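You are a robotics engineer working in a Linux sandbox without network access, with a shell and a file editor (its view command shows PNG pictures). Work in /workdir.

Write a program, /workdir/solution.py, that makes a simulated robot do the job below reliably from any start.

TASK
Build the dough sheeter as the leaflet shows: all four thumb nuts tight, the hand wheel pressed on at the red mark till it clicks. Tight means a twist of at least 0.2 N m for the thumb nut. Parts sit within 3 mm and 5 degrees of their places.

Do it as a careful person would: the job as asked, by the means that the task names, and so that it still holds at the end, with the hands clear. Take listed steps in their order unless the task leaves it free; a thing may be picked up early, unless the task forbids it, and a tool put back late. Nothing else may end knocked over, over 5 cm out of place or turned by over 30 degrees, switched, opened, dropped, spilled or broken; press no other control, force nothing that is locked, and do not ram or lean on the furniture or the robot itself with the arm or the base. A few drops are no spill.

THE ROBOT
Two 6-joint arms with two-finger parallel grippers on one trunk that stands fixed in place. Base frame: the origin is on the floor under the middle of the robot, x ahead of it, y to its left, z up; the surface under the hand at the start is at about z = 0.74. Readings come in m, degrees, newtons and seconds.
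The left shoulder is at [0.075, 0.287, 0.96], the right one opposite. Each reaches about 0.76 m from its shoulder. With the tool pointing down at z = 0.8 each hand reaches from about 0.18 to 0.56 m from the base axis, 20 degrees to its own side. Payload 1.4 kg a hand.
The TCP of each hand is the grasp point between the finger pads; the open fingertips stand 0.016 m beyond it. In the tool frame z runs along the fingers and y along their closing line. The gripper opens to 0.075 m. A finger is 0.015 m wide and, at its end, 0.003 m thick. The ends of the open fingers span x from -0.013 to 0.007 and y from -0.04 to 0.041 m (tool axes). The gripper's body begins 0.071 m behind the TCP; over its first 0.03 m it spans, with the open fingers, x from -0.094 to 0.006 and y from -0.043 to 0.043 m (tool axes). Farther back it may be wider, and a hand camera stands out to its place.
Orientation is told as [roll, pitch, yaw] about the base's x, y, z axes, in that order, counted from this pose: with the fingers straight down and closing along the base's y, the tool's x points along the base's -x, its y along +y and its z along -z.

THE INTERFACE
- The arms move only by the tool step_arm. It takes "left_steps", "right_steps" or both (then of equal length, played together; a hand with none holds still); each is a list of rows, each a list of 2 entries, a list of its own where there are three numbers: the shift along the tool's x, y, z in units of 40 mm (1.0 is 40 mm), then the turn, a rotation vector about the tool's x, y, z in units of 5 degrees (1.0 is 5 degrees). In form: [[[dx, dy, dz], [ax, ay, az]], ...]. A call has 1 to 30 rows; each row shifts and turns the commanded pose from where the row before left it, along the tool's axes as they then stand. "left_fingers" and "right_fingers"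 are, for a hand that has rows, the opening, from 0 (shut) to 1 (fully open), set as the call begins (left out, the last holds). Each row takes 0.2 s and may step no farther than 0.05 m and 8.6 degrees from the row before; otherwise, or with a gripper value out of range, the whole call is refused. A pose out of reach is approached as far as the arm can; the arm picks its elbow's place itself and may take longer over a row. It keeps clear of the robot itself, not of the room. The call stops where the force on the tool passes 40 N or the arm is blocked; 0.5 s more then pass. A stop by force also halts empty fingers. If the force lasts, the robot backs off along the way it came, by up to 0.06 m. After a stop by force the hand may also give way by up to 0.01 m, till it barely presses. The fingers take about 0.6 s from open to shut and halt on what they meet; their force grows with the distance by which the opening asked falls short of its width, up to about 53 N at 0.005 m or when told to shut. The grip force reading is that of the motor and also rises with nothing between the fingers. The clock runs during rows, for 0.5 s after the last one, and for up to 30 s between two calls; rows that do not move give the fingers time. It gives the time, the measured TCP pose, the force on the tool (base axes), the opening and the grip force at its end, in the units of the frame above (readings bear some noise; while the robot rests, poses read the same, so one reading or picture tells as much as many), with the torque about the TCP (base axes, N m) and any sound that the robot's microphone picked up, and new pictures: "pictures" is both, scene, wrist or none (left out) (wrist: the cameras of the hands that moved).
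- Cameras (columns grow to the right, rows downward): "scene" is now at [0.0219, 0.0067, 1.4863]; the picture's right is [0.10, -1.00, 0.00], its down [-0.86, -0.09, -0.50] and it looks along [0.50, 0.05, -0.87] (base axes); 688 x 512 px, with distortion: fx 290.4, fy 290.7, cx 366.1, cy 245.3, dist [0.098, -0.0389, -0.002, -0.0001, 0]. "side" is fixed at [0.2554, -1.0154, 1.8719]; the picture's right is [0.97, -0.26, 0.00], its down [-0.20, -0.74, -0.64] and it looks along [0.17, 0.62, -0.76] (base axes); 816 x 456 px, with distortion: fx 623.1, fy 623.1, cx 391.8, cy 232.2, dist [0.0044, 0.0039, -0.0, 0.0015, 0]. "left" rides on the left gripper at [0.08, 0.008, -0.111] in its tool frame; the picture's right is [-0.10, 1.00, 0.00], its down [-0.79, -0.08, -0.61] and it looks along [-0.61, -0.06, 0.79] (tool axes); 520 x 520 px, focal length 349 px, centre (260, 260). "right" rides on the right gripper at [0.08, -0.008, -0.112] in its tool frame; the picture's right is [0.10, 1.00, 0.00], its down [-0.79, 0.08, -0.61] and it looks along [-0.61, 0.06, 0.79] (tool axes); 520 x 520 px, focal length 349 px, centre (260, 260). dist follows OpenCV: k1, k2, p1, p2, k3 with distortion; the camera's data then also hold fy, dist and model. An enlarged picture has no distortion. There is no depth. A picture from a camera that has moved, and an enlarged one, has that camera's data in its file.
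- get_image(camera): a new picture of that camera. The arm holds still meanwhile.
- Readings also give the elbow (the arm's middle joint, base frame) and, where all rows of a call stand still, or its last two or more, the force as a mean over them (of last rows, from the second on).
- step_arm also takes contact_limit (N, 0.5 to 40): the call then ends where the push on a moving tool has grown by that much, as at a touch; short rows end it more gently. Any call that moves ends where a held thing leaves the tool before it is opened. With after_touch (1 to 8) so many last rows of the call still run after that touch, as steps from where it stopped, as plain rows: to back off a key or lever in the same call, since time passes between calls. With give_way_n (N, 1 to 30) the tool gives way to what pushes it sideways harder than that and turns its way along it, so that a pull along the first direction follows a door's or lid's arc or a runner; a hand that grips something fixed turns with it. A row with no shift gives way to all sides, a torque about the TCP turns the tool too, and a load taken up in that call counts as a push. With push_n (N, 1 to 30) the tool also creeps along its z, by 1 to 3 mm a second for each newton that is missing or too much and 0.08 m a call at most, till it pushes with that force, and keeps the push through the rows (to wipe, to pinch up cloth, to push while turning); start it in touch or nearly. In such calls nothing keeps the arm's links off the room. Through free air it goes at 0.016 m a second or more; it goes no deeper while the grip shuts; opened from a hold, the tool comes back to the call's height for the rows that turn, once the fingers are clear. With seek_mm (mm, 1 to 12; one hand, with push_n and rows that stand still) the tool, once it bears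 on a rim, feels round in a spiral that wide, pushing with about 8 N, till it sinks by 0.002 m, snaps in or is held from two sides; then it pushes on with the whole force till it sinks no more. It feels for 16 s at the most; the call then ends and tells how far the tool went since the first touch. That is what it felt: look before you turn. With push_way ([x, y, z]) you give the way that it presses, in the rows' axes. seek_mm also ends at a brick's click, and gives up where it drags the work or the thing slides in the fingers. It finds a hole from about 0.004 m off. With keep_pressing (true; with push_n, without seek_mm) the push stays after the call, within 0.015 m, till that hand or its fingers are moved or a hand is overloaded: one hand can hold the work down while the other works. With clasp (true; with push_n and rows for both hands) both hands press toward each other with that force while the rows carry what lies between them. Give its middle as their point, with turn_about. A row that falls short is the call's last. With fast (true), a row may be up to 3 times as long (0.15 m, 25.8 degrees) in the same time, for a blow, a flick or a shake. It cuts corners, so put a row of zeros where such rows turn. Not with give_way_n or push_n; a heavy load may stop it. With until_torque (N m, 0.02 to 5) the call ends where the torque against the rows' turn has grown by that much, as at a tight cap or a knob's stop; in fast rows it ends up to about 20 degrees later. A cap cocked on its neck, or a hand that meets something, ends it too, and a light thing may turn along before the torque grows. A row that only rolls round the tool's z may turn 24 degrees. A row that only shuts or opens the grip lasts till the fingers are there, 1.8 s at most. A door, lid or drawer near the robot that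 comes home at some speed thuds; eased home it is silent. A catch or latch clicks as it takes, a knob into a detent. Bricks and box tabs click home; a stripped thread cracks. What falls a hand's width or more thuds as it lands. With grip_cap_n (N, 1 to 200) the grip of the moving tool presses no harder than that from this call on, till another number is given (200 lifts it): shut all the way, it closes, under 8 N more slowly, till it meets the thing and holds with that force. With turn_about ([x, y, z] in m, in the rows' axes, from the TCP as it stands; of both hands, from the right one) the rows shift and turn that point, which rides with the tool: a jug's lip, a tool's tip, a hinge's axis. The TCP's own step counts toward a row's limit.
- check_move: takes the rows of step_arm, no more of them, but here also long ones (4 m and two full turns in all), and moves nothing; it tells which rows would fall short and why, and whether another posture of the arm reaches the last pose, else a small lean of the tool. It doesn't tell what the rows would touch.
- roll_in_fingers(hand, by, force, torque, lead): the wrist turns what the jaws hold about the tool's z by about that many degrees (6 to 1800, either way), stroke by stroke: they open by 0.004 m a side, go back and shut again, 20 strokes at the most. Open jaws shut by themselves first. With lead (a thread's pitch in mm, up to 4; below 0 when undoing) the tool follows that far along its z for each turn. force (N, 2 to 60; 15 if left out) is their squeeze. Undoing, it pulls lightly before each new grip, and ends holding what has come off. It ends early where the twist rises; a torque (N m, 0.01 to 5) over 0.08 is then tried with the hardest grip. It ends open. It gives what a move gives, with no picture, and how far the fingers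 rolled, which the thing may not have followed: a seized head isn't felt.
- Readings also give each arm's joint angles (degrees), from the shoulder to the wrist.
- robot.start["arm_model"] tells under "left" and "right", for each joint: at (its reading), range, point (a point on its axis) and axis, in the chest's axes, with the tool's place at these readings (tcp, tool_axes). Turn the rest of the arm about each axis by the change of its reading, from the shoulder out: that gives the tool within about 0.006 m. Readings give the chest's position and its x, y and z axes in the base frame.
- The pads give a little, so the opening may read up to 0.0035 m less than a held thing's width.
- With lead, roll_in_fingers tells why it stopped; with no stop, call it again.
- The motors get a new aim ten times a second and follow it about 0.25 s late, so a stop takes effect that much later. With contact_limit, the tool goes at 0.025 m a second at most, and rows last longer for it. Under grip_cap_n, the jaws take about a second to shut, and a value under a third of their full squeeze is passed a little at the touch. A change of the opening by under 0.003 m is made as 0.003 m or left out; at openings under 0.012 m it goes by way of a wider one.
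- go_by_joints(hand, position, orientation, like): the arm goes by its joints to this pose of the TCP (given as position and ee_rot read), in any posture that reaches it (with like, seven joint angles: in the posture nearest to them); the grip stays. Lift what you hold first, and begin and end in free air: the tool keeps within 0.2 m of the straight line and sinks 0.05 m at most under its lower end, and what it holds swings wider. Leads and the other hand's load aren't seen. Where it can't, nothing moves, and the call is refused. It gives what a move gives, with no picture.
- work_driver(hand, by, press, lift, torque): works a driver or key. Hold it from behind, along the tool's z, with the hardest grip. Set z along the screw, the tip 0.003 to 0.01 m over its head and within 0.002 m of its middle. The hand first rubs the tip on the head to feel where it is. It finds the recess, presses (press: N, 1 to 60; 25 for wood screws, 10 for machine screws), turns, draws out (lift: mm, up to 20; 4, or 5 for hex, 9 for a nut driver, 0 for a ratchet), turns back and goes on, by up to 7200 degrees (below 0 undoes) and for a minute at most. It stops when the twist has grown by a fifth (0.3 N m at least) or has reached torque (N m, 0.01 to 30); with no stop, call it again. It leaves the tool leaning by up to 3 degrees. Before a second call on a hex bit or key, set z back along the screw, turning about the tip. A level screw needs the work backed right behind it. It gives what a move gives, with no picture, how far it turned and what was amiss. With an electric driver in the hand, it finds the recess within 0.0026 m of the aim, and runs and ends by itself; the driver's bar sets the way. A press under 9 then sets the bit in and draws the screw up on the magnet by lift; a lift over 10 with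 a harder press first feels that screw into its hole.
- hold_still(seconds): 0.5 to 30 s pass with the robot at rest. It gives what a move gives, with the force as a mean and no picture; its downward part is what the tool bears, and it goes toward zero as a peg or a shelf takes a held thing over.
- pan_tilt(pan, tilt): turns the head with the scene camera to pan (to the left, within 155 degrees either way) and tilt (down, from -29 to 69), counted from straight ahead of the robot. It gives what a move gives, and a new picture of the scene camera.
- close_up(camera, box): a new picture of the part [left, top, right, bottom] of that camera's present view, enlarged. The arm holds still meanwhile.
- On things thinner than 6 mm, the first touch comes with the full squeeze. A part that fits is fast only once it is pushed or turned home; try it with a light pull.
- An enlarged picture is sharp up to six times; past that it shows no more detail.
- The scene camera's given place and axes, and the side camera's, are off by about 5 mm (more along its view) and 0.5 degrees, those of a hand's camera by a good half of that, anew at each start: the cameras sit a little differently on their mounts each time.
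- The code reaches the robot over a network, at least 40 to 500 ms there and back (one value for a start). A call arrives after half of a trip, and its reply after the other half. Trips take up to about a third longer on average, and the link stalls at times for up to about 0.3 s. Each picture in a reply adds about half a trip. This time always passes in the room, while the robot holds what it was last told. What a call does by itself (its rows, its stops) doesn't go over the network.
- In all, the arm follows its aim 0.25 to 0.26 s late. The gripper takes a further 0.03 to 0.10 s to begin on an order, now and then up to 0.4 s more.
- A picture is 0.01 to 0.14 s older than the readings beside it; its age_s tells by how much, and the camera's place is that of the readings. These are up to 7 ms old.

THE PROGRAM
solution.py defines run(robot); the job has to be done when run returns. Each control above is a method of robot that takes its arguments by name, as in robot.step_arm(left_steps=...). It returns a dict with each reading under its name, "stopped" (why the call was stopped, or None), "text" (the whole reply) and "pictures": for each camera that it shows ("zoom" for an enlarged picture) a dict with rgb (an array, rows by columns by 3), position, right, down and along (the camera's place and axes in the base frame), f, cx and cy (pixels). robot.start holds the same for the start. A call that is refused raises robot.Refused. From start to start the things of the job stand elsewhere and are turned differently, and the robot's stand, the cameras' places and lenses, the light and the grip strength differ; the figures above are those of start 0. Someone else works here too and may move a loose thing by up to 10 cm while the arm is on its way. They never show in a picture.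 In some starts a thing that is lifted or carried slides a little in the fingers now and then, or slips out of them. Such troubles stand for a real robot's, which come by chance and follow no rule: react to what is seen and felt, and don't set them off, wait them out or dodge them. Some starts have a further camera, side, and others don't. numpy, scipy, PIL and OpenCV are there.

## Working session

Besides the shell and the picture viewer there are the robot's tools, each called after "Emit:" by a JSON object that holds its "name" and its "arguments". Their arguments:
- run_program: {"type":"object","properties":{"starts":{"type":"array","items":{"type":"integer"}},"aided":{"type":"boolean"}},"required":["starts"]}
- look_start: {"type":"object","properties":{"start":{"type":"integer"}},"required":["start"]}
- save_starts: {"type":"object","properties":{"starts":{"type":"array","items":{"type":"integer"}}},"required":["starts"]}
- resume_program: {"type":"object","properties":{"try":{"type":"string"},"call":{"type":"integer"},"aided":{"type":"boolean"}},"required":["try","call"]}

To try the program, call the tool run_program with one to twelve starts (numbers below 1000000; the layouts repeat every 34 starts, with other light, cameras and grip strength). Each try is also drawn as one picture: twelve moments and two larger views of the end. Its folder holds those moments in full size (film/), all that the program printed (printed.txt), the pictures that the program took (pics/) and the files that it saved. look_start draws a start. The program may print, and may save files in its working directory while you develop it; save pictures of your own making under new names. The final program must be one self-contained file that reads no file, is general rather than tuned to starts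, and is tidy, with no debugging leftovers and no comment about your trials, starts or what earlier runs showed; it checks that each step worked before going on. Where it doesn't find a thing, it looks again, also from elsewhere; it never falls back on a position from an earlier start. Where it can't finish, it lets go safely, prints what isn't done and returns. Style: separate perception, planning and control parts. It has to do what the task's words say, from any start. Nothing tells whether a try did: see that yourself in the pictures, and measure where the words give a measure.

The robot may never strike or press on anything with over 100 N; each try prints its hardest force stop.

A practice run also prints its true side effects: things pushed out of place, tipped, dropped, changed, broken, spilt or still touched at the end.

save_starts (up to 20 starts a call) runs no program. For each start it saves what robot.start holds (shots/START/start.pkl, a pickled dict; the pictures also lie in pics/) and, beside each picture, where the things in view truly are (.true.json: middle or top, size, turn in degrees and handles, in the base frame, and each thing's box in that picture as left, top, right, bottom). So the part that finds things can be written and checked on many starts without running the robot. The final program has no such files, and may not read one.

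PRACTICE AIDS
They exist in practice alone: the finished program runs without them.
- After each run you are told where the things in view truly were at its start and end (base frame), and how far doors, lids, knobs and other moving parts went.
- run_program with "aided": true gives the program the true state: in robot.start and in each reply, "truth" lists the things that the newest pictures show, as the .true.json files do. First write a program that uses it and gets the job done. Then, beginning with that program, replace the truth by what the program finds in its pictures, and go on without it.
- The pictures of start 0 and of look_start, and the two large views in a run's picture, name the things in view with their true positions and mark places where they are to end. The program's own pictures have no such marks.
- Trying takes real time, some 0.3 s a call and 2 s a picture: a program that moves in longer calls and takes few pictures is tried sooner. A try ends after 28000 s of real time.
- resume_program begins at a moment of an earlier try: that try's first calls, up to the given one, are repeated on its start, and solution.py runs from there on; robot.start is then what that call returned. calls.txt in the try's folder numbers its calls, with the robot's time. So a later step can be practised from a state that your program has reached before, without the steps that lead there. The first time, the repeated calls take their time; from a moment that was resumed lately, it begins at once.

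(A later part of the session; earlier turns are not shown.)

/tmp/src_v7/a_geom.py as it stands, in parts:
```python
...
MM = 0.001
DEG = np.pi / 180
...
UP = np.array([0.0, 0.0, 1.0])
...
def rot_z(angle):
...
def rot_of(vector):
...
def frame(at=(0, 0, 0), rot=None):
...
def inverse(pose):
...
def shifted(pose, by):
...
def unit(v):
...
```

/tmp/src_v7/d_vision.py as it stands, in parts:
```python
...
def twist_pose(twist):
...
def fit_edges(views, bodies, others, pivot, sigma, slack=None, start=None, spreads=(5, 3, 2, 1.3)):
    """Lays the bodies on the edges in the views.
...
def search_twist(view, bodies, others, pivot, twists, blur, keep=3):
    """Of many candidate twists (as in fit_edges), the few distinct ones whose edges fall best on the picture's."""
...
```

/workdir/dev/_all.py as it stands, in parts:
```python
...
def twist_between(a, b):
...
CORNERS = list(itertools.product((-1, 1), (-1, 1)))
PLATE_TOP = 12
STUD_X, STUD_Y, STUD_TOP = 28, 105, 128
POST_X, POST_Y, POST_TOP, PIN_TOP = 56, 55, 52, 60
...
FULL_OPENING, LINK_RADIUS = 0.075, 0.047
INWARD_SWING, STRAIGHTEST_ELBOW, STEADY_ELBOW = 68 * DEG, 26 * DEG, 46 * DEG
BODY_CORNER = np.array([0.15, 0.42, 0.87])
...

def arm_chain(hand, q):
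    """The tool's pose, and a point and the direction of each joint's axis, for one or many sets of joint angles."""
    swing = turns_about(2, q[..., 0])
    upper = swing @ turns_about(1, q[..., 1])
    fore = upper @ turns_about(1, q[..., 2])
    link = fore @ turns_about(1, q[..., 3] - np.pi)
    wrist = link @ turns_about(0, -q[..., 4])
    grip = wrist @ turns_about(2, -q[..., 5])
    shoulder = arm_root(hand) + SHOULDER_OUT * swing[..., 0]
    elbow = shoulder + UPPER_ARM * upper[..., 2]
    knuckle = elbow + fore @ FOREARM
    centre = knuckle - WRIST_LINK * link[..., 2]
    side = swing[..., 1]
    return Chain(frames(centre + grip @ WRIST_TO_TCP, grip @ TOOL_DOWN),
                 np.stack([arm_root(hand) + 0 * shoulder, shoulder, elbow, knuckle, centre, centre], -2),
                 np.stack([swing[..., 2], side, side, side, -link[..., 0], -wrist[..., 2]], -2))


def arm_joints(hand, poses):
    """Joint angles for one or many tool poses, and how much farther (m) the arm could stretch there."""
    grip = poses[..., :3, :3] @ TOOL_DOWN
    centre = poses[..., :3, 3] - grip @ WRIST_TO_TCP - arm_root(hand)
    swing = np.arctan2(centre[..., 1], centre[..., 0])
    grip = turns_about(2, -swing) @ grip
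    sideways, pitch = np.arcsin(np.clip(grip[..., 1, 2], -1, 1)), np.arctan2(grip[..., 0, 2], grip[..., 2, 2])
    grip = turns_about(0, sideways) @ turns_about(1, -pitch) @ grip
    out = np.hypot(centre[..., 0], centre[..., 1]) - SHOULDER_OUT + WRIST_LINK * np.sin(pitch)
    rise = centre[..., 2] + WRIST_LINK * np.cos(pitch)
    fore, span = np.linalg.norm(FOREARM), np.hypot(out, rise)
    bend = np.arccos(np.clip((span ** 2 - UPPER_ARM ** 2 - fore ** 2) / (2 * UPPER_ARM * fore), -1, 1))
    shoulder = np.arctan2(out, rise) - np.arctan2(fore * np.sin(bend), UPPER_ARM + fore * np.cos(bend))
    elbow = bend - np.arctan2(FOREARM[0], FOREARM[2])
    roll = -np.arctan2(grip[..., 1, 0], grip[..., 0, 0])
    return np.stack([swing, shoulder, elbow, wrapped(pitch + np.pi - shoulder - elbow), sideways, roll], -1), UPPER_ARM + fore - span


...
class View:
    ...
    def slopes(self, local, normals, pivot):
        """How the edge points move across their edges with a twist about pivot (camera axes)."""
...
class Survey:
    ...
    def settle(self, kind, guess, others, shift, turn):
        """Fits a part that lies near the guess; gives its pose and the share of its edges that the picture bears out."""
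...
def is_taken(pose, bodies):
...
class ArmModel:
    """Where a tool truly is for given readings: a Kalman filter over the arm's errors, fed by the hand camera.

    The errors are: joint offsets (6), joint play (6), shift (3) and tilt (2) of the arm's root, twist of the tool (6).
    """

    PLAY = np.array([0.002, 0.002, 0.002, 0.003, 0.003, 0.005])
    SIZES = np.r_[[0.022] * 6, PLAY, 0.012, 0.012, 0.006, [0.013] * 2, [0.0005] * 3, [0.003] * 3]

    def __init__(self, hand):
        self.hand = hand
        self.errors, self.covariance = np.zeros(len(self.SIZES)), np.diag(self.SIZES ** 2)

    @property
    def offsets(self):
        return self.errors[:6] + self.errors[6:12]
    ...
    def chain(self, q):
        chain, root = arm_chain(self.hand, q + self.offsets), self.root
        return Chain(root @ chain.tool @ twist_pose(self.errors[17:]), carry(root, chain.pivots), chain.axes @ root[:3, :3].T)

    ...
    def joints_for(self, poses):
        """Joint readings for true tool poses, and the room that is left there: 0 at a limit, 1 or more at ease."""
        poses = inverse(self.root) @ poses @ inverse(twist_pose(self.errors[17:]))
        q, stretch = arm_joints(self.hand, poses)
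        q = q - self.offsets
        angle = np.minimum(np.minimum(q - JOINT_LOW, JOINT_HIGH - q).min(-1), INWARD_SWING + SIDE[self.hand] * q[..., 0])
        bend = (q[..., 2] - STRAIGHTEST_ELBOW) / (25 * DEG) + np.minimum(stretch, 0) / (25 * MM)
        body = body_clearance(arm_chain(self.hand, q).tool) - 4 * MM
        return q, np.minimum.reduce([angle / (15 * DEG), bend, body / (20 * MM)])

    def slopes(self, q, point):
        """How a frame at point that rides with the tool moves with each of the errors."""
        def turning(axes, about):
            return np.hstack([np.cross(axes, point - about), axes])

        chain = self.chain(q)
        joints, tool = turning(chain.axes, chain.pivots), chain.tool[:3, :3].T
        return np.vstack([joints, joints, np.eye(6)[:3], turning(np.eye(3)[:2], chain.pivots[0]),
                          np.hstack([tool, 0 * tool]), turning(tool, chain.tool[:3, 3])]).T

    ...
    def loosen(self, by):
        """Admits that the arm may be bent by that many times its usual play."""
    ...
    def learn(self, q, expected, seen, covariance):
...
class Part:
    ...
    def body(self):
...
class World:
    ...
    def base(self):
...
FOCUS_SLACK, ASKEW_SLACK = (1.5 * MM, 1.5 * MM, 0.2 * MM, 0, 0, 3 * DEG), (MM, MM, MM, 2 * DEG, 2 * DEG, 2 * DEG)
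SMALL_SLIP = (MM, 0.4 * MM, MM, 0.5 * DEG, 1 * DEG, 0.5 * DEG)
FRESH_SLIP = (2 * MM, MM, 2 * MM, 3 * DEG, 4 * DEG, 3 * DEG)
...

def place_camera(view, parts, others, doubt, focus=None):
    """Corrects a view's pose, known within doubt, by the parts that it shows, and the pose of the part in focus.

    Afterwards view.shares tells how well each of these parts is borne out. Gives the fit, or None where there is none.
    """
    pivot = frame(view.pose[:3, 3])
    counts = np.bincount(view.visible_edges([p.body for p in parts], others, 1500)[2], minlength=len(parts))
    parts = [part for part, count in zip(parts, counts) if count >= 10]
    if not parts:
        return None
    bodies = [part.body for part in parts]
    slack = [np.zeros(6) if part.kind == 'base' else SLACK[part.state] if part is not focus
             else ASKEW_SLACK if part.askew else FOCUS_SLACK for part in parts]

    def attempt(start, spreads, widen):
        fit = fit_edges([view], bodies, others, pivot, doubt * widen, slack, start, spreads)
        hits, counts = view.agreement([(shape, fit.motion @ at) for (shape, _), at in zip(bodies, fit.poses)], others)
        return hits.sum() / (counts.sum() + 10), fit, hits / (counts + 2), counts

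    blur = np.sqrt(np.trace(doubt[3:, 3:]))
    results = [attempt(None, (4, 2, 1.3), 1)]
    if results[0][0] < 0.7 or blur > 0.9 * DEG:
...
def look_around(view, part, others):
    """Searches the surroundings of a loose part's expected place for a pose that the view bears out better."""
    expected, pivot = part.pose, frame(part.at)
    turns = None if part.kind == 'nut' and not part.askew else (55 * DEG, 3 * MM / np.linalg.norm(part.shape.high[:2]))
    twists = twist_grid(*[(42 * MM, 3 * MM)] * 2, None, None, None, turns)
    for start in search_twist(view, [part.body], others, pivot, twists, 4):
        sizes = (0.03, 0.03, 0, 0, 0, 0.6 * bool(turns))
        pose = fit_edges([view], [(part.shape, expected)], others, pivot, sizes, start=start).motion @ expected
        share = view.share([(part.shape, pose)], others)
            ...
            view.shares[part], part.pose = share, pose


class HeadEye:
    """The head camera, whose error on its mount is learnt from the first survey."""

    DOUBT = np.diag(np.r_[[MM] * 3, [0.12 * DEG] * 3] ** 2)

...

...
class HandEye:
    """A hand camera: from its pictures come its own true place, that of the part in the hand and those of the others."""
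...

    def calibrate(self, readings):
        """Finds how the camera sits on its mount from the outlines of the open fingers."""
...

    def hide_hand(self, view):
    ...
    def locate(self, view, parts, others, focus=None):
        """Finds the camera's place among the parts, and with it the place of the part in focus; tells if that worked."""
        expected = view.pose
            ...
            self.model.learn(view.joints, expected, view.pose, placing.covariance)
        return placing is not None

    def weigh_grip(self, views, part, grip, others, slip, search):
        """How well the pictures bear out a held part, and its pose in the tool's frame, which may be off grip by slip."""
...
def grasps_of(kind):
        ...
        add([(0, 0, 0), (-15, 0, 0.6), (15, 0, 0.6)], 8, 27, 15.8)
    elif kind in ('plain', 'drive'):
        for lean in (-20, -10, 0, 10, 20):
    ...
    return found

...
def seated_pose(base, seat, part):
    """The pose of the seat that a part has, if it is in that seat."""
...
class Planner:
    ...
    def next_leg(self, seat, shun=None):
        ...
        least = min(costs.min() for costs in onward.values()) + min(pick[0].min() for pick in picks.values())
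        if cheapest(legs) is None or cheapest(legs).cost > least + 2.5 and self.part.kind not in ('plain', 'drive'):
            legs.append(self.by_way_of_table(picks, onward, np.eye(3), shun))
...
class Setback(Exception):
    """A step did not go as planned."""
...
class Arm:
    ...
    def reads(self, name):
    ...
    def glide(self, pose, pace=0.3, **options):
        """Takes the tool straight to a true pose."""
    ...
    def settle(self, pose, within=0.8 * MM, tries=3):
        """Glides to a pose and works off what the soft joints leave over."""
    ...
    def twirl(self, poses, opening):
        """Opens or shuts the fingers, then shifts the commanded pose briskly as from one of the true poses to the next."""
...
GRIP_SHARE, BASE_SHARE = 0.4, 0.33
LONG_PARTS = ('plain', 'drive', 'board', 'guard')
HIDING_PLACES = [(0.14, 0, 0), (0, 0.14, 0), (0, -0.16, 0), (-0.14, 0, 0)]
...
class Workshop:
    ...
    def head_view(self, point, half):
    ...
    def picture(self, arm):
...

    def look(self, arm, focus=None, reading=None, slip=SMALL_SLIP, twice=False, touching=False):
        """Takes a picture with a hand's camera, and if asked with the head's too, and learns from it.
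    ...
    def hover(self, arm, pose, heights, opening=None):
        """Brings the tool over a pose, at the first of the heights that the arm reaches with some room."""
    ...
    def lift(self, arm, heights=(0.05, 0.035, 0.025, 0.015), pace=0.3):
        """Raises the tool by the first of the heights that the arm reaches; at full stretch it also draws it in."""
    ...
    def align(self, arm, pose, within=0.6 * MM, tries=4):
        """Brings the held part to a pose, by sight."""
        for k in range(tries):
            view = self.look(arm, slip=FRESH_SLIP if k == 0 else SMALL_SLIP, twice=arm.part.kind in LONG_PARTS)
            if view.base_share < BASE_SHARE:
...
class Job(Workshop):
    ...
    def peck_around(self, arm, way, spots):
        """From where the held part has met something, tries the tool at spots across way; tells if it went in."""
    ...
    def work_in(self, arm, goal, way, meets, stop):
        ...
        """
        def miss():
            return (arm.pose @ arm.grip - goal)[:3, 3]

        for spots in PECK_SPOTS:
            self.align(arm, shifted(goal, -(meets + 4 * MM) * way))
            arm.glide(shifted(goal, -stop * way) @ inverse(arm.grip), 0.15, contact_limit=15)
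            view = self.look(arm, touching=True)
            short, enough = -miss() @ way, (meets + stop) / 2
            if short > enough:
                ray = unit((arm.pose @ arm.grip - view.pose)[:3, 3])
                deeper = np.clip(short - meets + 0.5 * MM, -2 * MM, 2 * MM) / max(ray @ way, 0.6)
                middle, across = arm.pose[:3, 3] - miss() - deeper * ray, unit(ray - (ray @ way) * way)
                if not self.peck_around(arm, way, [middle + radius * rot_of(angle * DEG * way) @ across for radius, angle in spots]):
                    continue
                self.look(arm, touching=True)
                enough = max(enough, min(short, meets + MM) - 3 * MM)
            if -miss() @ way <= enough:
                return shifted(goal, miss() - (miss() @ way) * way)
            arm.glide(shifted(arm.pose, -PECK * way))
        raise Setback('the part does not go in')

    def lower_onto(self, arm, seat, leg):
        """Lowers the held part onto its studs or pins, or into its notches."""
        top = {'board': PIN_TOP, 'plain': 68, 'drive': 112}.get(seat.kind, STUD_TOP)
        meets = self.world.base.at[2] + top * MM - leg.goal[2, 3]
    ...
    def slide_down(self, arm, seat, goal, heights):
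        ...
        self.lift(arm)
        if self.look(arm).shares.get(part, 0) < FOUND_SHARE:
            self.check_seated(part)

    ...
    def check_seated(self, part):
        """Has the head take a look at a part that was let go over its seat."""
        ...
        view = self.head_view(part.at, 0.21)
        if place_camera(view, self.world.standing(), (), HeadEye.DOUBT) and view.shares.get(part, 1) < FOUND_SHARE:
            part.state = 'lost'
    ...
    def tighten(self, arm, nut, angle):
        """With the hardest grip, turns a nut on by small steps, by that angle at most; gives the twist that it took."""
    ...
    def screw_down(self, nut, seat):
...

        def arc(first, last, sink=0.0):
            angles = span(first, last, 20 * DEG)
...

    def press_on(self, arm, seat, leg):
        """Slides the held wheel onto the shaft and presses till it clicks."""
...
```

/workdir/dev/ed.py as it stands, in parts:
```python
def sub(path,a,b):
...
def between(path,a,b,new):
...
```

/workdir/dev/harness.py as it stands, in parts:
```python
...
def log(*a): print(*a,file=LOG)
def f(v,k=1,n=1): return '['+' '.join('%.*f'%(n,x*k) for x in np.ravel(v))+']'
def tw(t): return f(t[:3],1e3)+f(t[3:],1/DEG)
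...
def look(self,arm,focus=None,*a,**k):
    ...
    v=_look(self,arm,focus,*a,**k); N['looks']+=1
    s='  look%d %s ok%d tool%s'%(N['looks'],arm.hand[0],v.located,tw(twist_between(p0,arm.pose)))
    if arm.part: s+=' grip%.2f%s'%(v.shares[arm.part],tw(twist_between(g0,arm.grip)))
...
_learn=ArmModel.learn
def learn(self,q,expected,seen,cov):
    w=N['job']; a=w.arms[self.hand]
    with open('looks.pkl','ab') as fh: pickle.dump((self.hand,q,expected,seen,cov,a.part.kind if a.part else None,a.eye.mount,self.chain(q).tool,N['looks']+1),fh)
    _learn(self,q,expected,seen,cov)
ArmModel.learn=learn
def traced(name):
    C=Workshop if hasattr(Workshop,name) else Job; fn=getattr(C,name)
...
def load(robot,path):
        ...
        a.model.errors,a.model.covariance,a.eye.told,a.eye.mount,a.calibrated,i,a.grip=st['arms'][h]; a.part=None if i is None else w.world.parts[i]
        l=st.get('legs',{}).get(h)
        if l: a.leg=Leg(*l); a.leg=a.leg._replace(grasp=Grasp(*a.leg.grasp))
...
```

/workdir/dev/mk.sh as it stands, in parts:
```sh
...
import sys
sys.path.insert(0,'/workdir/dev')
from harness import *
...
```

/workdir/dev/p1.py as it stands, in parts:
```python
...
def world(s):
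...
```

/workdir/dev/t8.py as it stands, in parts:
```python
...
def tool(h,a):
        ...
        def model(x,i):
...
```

```bash
cd /workdir/dev; cat > /tmp/e5.py <<'E'
import sys; sys.path.insert(0,'/workdir/dev')
from ed import *
# arm shortfall
sub('c_','''def arm_chain(hand, q):
    """The tool's pose, and a point and the direction of each joint's axis, for one or many sets of joint angles."""
''','''def straightness(bend):
    """By how many times its shortfall an arm with this bend between upper arm and forearm is shorter than it reads."""
    return (0.17 / np.maximum(np.sin(bend / 2), 0.1)) ** 2


def arm_chain(hand, q, shortfall=0.0):
    """The tool's pose, and a point and the direction of each joint's axis, for one or many sets of joint angles."""
''')
sub('c_','''    centre = knuckle - WRIST_LINK''','''    knuckle -= shortfall * straightness(q[..., 2:3] - STRAIGHT_ELBOW) * unit(knuckle - shoulder)
    centre = knuckle - WRIST_LINK''')
sub('c_','def arm_joints(hand, poses):','def arm_joints(hand, poses, shortfall=0.0):')
sub('c_','''    fore, span = np.linalg.norm(FOREARM), np.hypot(out, rise)
    bend = np.arccos(np.clip((span ** 2 - UPPER_ARM ** 2 - fore ** 2) / (2 * UPPER_ARM * fore), -1, 1))
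''','''    fore, distance, bend = np.linalg.norm(FOREARM), np.hypot(out, rise), np.pi
    for _ in range(7):
        span = distance + shortfall * straightness(bend)
        bend = np.arccos(np.clip((span ** 2 - UPPER_ARM ** 2 - fore ** 2) / (2 * UPPER_ARM * fore), -1, 1))
''')
sub('c_','elbow = bend - np.arctan2(FOREARM[0], FOREARM[2])','elbow = bend + STRAIGHT_ELBOW')
sub('c_','INWARD_SWING, STRAIGHTEST_ELBOW, STEADY_ELBOW = 68 * DEG, 26 * DEG, 46 * DEG','STRAIGHT_ELBOW = -np.arctan2(FOREARM[0], FOREARM[2])\nINWARD_SWING, STRAIGHTEST_ELBOW, STEADY_ELBOW = 68 * DEG, 26 * DEG, 46 * DEG')
sub('f_','''shift (3) and tilt (2) of the arm's root, twist of the tool (6).
''','''shift (3) and tilt (2) of the arm's root, twist of the tool (6),
    and the shortfall of the nearly straight arm (1).
''')
sub('f_','[0.0005] * 3, [0.003] * 3]','[0.0005] * 3, [0.003] * 3, 0.003]')
sub('f_','chain, root = arm_chain(self.hand, q + self.offsets), self.root','chain, root = arm_chain(self.hand, q + self.offsets, self.errors[23]), self.root')
sub('f_','twist_pose(self.errors[17:]), carry','twist_pose(self.errors[17:23]), carry')
sub('f_','''inverse(twist_pose(self.errors[17:]))
        q, stretch = arm_joints(self.hand, poses)''','''inverse(twist_pose(self.errors[17:23]))
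        q, stretch = arm_joints(self.hand, poses, self.errors[23])''')
sub('f_','''        return np.vstack([joints, joints, np.eye(6)[:3], turning(np.eye(3)[:2], chain.pivots[0]),
                          np.hstack([tool, 0 * tool]), turning(tool, chain.tool[:3, 3])]).T''','''        inward = straightness(q[2] + self.offsets[2] - STRAIGHT_ELBOW) * unit(chain.pivots[1] - chain.pivots[3])
        return np.vstack([joints, joints, np.eye(6)[:3], turning(np.eye(3)[:2], chain.pivots[0]),
                          np.hstack([tool, 0 * tool]), turning(tool, chain.tool[:3, 3]), np.r_[inward, 0, 0, 0]]).T''')
# landmarks
sub('f_','''    parts = [part for part, count in zip(parts, counts) if count >= 10]
''','''    parts, others = ([part for part, count in zip(parts, counts) if count >= 10 and part.kind != 'leaflet'], list(others))
''')
sub('f_','''    parts, others = ([part for part, count in zip(parts, counts) if count >= 10 and part.kind != 'leaflet'], list(others))
''','''    parts = [part for part, count in zip(parts, counts) if count >= 10 and part.kind != 'leaflet']
''')
sub('f_','''    slack = [np.zeros(6) if part.kind == 'base' else SLACK[part.state] if part is not focus
             else ASKEW_SLACK if part.askew else FOCUS_SLACK for part in parts]
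''','''    slack = [slack_of(part, part is focus) for part in parts]
''')
sub('f_','''def place_camera(''','''def slack_of(part, in_focus):
    """How far a part may be off the pose that it is known by."""
    if in_focus:
        return ASKEW_SLACK if part.askew else FOCUS_SLACK
    return np.zeros(6) if part.kind == 'base' else ROLLER_SLACK if part.kind in ROLLERS else SLACK[part.state]


def place_camera(''')
sub('f_','SMALL_SLIP = (','ROLLER_SLACK = (MM, 0.6 * MM, 0.3 * MM, 0, 0, 0.4 * DEG)\nSMALL_SLIP = (')
sub('b_','PLATE_TOP = 12\n',"ROLLERS = ('plain', 'drive')\nPLATE_TOP = 12\n")
sub('g_',"elif kind in ('plain', 'drive'):","elif kind in ROLLERS:")
sub('g_',"not in ('plain', 'drive'):","not in ROLLERS:")
sub('i_',"LONG_PARTS = ('plain', 'drive', 'board', 'guard')","LONG_PARTS = ROLLERS + ('board', 'guard')")
between('f_','''    for start in search_twist(view, [part.body], others, pivot, twists, 4):''','\n\nclass HeadEye','''    best = view.shares.get(part, 0) + 0.05
    for start in [np.zeros(6)] + search_twist(view, [part.body], others, pivot, twists, 4):
        sizes = (0.03, 0.03, 0, 0, 0, 0.6 * bool(turns)) if start.any() else (3 * MM, 3 * MM, 0, 0, 0, 0.05 * bool(turns))
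        pose = fit_edges([view], [(part.shape, expected)], others, pivot, sizes, start=start).motion @ expected
        share = view.share([(part.shape, pose)], others)
        if share > max(best, FOUND_SHARE + 0.1) and not is_taken(pose, others):
            view.shares[part], part.pose, best = share, pose, share + 0.05
''')
sub('f_','''        """Finds the camera's place among the parts, and with it the place of the part in focus; tells if that worked."""''','''        """Finds the camera's place among the parts, and with it the place of the part in focus."""''')
sub('f_','''        return placing is not None
''','''
    def locate_by(self, view, second, body, others):
        """Corrects the camera's place by where a second view shows the part in the hand.

        That view's word on the distance only counts where the hand's camera has not made out the base.
        """
        pivot = frame(body[1][:3, 3])
        self.model.loosen(1.5)
        doubt = self.model.doubt(view.joints, pivot[:3, 3])
        fits = [fit_edges([second], [body], others, pivot, doubt, spreads=spreads) for spreads in ((4, 2, 1.3), (12, 8, 5, 3, 1.5))]
        shares = [second.share([(body[0], fit.motion @ body[1])], others) for fit in fits]
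        fit = fits[int(shares[1] > shares[0] + 0.03)]
        if max(shares) > FOUND_SHARE:
            seen, ray = fit.motion @ pivot, unit((pivot - second.pose)[:3, 3])
            seen = shifted(seen, ((pivot - seen)[:3, 3] @ ray) * ray * (view.base_share > FOUND_SHARE))
            self.model.learn(view.joints, pivot, seen, fit.covariance)
            view.pose = seen @ inverse(pivot) @ view.pose
''')
between('i_','    def look(self','    def calibrate','''    def look(self, arm, focus=None, reading=None, slip=SMALL_SLIP, touching=False):
        """Takes a picture with a hand's camera, and of a long part over the base with the head's too, and learns from it.

        A held part that is touching the assembly is only sought near its last place in the fingers.
        The view that it gives tells how well each part, and the assembly as a whole, was borne out.
        """
        view = arm.eye.view(reading or self.picture(arm))
        arm.eye.hide_hand(view)
        standing, assembly = self.world.standing(), [part.body for part in self.world.assembly()]

        def held():
            return [(arm.part.shape, view.pose @ inverse(arm.eye.mount) @ arm.grip)] if arm.part else []

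        def weigh(views):
            view.shares[arm.part], grip = arm.eye.weigh_grip(views, arm.part, arm.grip, assembly, slip, not touching)
            if view.shares[arm.part] > GRIP_SHARE:
                arm.grip = grip

        if arm.part:
            weigh([view])
        arm.eye.locate(view, standing, held(), focus)
        view.base_share = view.share(assembly, held(), 2.5)
        if focus and focus.state == 'loose' and view.shares.get(focus, 0) < 0.7:
            look_around(view, focus, [part.body for part in self.world.standing(but=focus) if part.kind != 'cradle'])
        if arm.part and arm.part.kind in LONG_PARTS and np.linalg.norm((held()[0][1] - self.world.base.pose)[:2, 3]) < 0.08:
            second = self.head_view(held()[0][1][:3, 3], 0.21)
            if place_camera(second, standing, held(), HeadEye.DOUBT):
                arm.eye.locate_by(view, second, held()[0], assembly)
                weigh([view, second])
                view.base_share = max(view.base_share, second.share(assembly, held(), 2.5))
        return view

''')
sub('i_',"slip=FRESH_SLIP if k == 0 else SMALL_SLIP, twice=arm.part.kind in LONG_PARTS)","slip=FRESH_SLIP if k == 0 else SMALL_SLIP)")
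# rollers that meet a block with one end
between('j_','        def miss():','    def lower_onto','''        def miss():
            return (arm.pose @ arm.grip - goal)[:3, 3]

        for spots in PECK_SPOTS:
            self.align(arm, shifted(goal, -(meets + 4 * MM) * way))
            arm.glide(shifted(goal, -stop * way) @ inverse(arm.grip), 0.15, contact_limit=15)
            view = self.look(arm, touching=True)
            short, enough, slope = -miss() @ way, (meets + stop) / 2, (arm.pose @ arm.grip - goal)[2, 0]
            if arm.part.kind in ROLLERS and abs(slope) > 1.7 * DEG:  # the higher end has met a block
                goal, enough = goal @ frame((-1.5 * MM * np.sign(slope), 0, 0)), 0
            elif short > enough:
                ray = unit((arm.pose @ arm.grip - view.pose)[:3, 3])
                deeper = np.clip(short - meets + 0.5 * MM, -2 * MM, 2 * MM) / max(ray @ way, 0.6)
                middle, across = arm.pose[:3, 3] - miss() - deeper * ray, unit(ray - (ray @ way) * way)
                if not self.peck_around(arm, way, [middle + radius * rot_of(angle * DEG * way) @ across for radius, angle in spots]):
                    continue
                self.look(arm, touching=True)
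                enough = max(enough, min(short, meets + MM) - 3 * MM)
            if -miss() @ way <= enough:
                return shifted(goal, miss() - (miss() @ way) * way)
            arm.glide(shifted(arm.pose, -PECK * way))
        raise Setback('the part does not go in')

''')
sub('j_','''        if self.look(arm).shares.get(part, 0) < FOUND_SHARE:
            self.check_seated(part)''','''        if self.look(arm, part if part.kind in ROLLERS else None).shares.get(part, 0) < FOUND_SHARE:
            self.check_seated(part)
        if seated_pose(self.world.base, seat, part) is None:
            part.state = 'lost'
            raise Setback('the part is off its seat')''')
sub('j_',"place_camera(view, self.world.standing(), (), HeadEye.DOUBT) and view","place_camera(view, self.world.standing(), (), HeadEye.DOUBT, part) and view")
# screwing
between('j_','        def arc(first','    def press_on','''        def arc(first, last, shift=np.zeros(3)):
            angles = span(first, last, 20 * DEG)
            return np.array([frame(nut.at + shift * k / (len(angles) - 1), rot_z(-a)) @ stroke.start for k, a in enumerate(angles)])

        for pose in arc(stroke.angle, 0)[[0, -1]]:
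            self.hover(arm, pose, (0.025, 0.015), NUT_OPENING)
            self.look(arm)
        arm.glide(arc(0, 0)[0], 0.2)
        self.look(arm)
        arm.settle(arc(0, 0)[0], 0.7 * MM, 2)
        descent, run, twists = THREAD_PITCH * stroke.angle / (2 * np.pi), top[2] - nut.at[2], []
        seated = run > 0.85 * THREAD_LENGTH
        while run < 1.6 * THREAD_LENGTH:
            if seated and run > 0.7 * THREAD_LENGTH:
                arm.settle(arc(0, 0)[0], 0.7 * MM, 2)
                twists.append(self.tighten(arm, nut, min(stroke.angle, 50 * DEG)))
                if twists[-1] > 0.85 * TIGHT_TORQUE or sum(twist > LEAST_TORQUE for twist in twists) > 1:
                    nut.pose = frame(top - THREAD_LENGTH * UP, nut.pose[:3, :3])
                    self.lift(arm)
                    return self.look(arm)
                arm.settle(arc(0, 0)[0], 0.7 * MM, 3)
                if twists[-1] > LEAST_TORQUE:
                    continue
            drift, sink = (arm.pose - arc(0, 0)[0])[:3, 3], np.clip(THREAD_LENGTH - run, 0, descent) * UP
            stopped = arm.twirl(arc(0, stroke.angle, -sink), NUT_PINCH)
            if stopped or arm.reads('grasp_force') < 5:
                raise Setback(stopped or 'the fingers miss the nut')
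            nut.pose, run = shifted(nut.pose, -sink), run + descent
            seated = arm.reads('torque')[2] > SEATED_TORQUE or run > 1.1 * THREAD_LENGTH
            arm.twirl(arc(stroke.angle, 0, -0.4 * drift), NUT_OPENING)
        raise Setback('the nut does not get tight')

''')
E
python3 /tmp/e5.py; grep -n "FOUND_SHARE" ../src/*.py | head -3; grep -n "def unit" -A3 ../src/a_geom.py; grep -n "def share" -A8 ../src/d_vision.py;  grep -n "def agreement" -A16 ../src/d_vision.py
```

```text
../src/e_survey.py:28:FOUND_SHARE = 0.5
../src/e_survey.py:163:            if share > FOUND_SHARE and len(found) < count and not is_taken(pose, known + [(SHAPES[kind], p) for p in found]):
../src/f_track.py:237:    if view.shares.get(focus, 0) > FOUND_SHARE:
118:def unit(v):
119-    return v / np.maximum(np.linalg.norm(v, axis=-1, keepdims=True), 1e-12)
120-
121-
117:    def share(self, bodies, others=(), within=1.5):
118-        hits, counts = self.agreement(bodies, others, within)
119-        return hits.sum() / (counts.sum() + 5)
120-
121-    def evidence(self, body, others):
122-        """Like share, but a body that is mostly hidden cannot come out well."""
123-        hits, counts = self.agreement([body], others)
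124-        return hits[0] / (max(counts[0], 0.55 * len(self.outline_of([body], ())[0])) + 5)
125-
107:    def agreement(self, bodies, others=(), within=1.5):
108-        """For each body, how many of its visible edge points lie on an edge of the picture, and how many there are."""
109-        points, tangents, owner = self.outline_of(bodies, others)
110-        hits = np.zeros(len(points))
111-        if len(points):
112-            local = carry(inverse(self.pose), points)
113-            offset, weight = self.match(self.pixels(local), self.normals(local, tangents @ self.pose[:3, :3]), within)
114-            hits = (np.abs(offset) < within) * np.minimum(2 * weight, 1)
115-        return np.bincount(owner, hits, len(bodies)), np.bincount(owner, minlength=len(bodies))
116-
117-    def share(self, bodies, others=(), within=1.5):
118-        hits, counts = self.agreement(bodies, others, within)
119-        return hits.sum() / (counts.sum() + 5)
120-
121-    def evidence(self, body, others):
122-        """Like share, but a body that is mostly hidden cannot come out well."""
123-        hits, counts = self.agreement([body], others)
```

```bash
cd /workdir/dev; python3 - <<'E'
import re
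s=open('harness.py').read()
s=s.replace("N['looks'],arm.hand[0],v.located,","N['looks'],arm.hand[0],N.pop('learnt',0),")
s=s.replace("    _learn(self,q,expected,seen,cov)\n","    _learn(self,q,expected,seen,cov); N['learnt']=N.get('learnt',0)+1\n")
s=s.replace("    with open('looks.pkl','ab') as fh:","    if not N.get('byhead'):\n      with open('looks.pkl','ab') as fh:")
s=s.replace("def traced(name):","""_lb=HandEye.locate_by
def lb(self,view,second,body,others):
    p0=view.pose; N['byhead']=1; pivot=frame(body[1][:3,3]); ray=unit((pivot-second.pose)[:3,3])
    free=fit_edges([second],[body],others,pivot,[.003]*3+[.015]*3,spreads=(8,4,2,1.3)); d=(free.motion@pivot-pivot)[:3,3]
    _lb(self,view,second,body,others); N['byhead']=0; m=view.pose@inverse(p0)
    log('     head',tw(twist_between(pivot,m@pivot)),'free',f(d,1e3),'along %.1f'%(d@ray*1e3),'share %.2f'%second.share([(body[0],free.motion@body[1])],others),'hand B%.2f'%view.base_share,'c%.1f'%(self.model.errors[23]*1e3))
HandEye.locate_by=lb
def traced(name):""")
s=s.replace("        l=st.get('legs'","        if len(a.model.errors)==23: a.model.errors=np.r_[a.model.errors,0]; a.model.covariance=block_diag(a.model.covariance,0.003**2)\n        l=st.get('legs'")
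open('harness.py','w').write(s)
for k in (5,10):
    t=open(f'../runs/033_start{k}/log.txt').read()
    d=[int(x) for x in re.findall(r'#\d+ \d+s\((\d+)\)',t)]; print(k,len(d),sum(d))
E
cat > /tmp/t.py <<'E'
from core import *
m=ArmModel('left'); m.errors[23]=0.005; m.errors[2]=-0.02
for e in (90,60,45,40,36,33,30):
    q=np.array([-6,66,e,70,34,85])*DEG; p=m.chain(q).tool; q2,room=m.joints_for(p); print(e,np.round((q2-q)/DEG,2),round(float(room),2),np.round(m.slopes(q,p[:3,3])[:3,23],2))
E
PYTHONPATH=.:$PYTHONPATH python3 /tmp/t.py; cat ../dev/core.py
```

```text
5 807 3903
10 619 2604
90 [ 0.  0.  0.  0. -0.  0.] 1.2 [-0.08  0.01  0.02]
60 [ 0. -0.  0. -0. -0.  0.] 1.2 [-0.2   0.02 -0.01]
45 [ 0. -0.  0. -0. -0.  0.] 0.76 [-0.42  0.04 -0.07]
40 [ 0. -0.  0. -0.  0.  0.] 0.56 [-0.6   0.06 -0.12]
36 [ 0.   -0.02  0.04 -0.02  0.    0.  ] 0.4 [-0.83  0.09 -0.2 ]
33 [ 0.   -0.4   0.83 -0.42 -0.    0.  ] 0.31 [-1.12  0.12 -0.31]
30 [ 0.   -2.73  5.6  -2.87  0.    0.  ] 0.38 [-1.6   0.17 -0.48]
import sys,os,pickle,time
sys.path[:0]=['/workdir/src','/workdir/dev']
import glob
exec(compile(''.join(open(f).read() for f in sorted(glob.glob('/workdir/src/*.py'))),'/workdir/dev/_all.py','exec'))
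open('/workdir/dev/_all.py','w').write(''.join(open(f).read() for f in sorted(glob.glob('/workdir/src/*.py'))))
from sheet import sheet
np.set_printoptions(precision=4,suppress=True,linewidth=170)
def draw(view,bodies,others=(),k=2,im=None,col=(0,255,0)):
    if im is None: im=cv2.resize(view.rgb,None,fx=k,fy=k,interpolation=cv2.INTER_CUBIC)
    p,t,_=view.visible_edges(bodies,others,most=5000)
    for u in view.project(p): cv2.circle(im,tuple(np.rint(((u+0.5)*k-0.5)*16).astype(int).tolist()),12,col,-1,cv2.LINE_AA,4)
    return im
import json
KIND={'sheeter base':'base','bearing block':'block','gap spacer':'spacer','clamp bar':'clamp','dough board':'board','plain roller':'plain','drive roller':'drive','roller guard':'guard','thumb nut':'nut','hand wheel':'wheel'}
def truth(s):
    th={}
    for f in glob.glob(f'/workdir/shots/{s}/pics/*.true.json'):
        for t in json.load(open(f))['things']: th[(t['name'],tuple(t['centre']))]=t
    out=[]
    for (n,c),t in sorted(th.items()):
        k=KIND[n]; a=(t['yaw']+(0 if k in('board','guard') else 90))*DEG
        p=flat(c[0],c[1],a,0.766 if k in('plain','drive') else 0.74)
        if k=='drive': p=p@frame((-0.0145,0,0))
        out.append((k,p))
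    return out
```

```bash
cd /workdir; ls; ls src dev; wc -l src/*.py; ls runs | tail; nproc; free -m
```

```text
dev
pics
runs
shots
solution.py
src
start0
dev:
__pycache__
_all.py
build.py
ck.py
cl.sh
core.py
ed.py
h1.py
harness.py
k1.py
k2.py
k3.py
k4.py
kin.py
lg.sh
ln.sh
main_dev.py
main_noscrew.py
mk.sh
models0.py
ov.py
p1.py
p2.py
pic.py
sheet.py
sv.py
t1.py
t10.py
t11.py
t12.py
t13.py
t14.py
t15.py
t2.py
t3.py
t4.py
t5.py
t6.py
t7.py
t8.py
t9.py
xlib.py

src:
a_geom.py
b_parts.py
c_robot.py
d_vision.py
e_survey.py
ee_hunt.py
f_track.py
g_plan.py
h_control.py
i_job.py
j_steps.py
   281 src/a_geom.py
   137 src/b_parts.py
   138 src/c_robot.py
   225 src/d_vision.py
   193 src/e_survey.py
   158 src/ee_hunt.py
   370 src/f_track.py
   563 src/g_plan.py
   128 src/h_control.py
   285 src/i_job.py
   305 src/j_steps.py
  2783 total
029_start1
029_start12
029_start2
029_start5
030_start0
031_start10
031_start5
032_start5
033_start10
033_start5
2
               total        used        free      shared  buff/cache   available
Mem:            3984         286        3741          13         162        3698
Swap:              0           0           0
```

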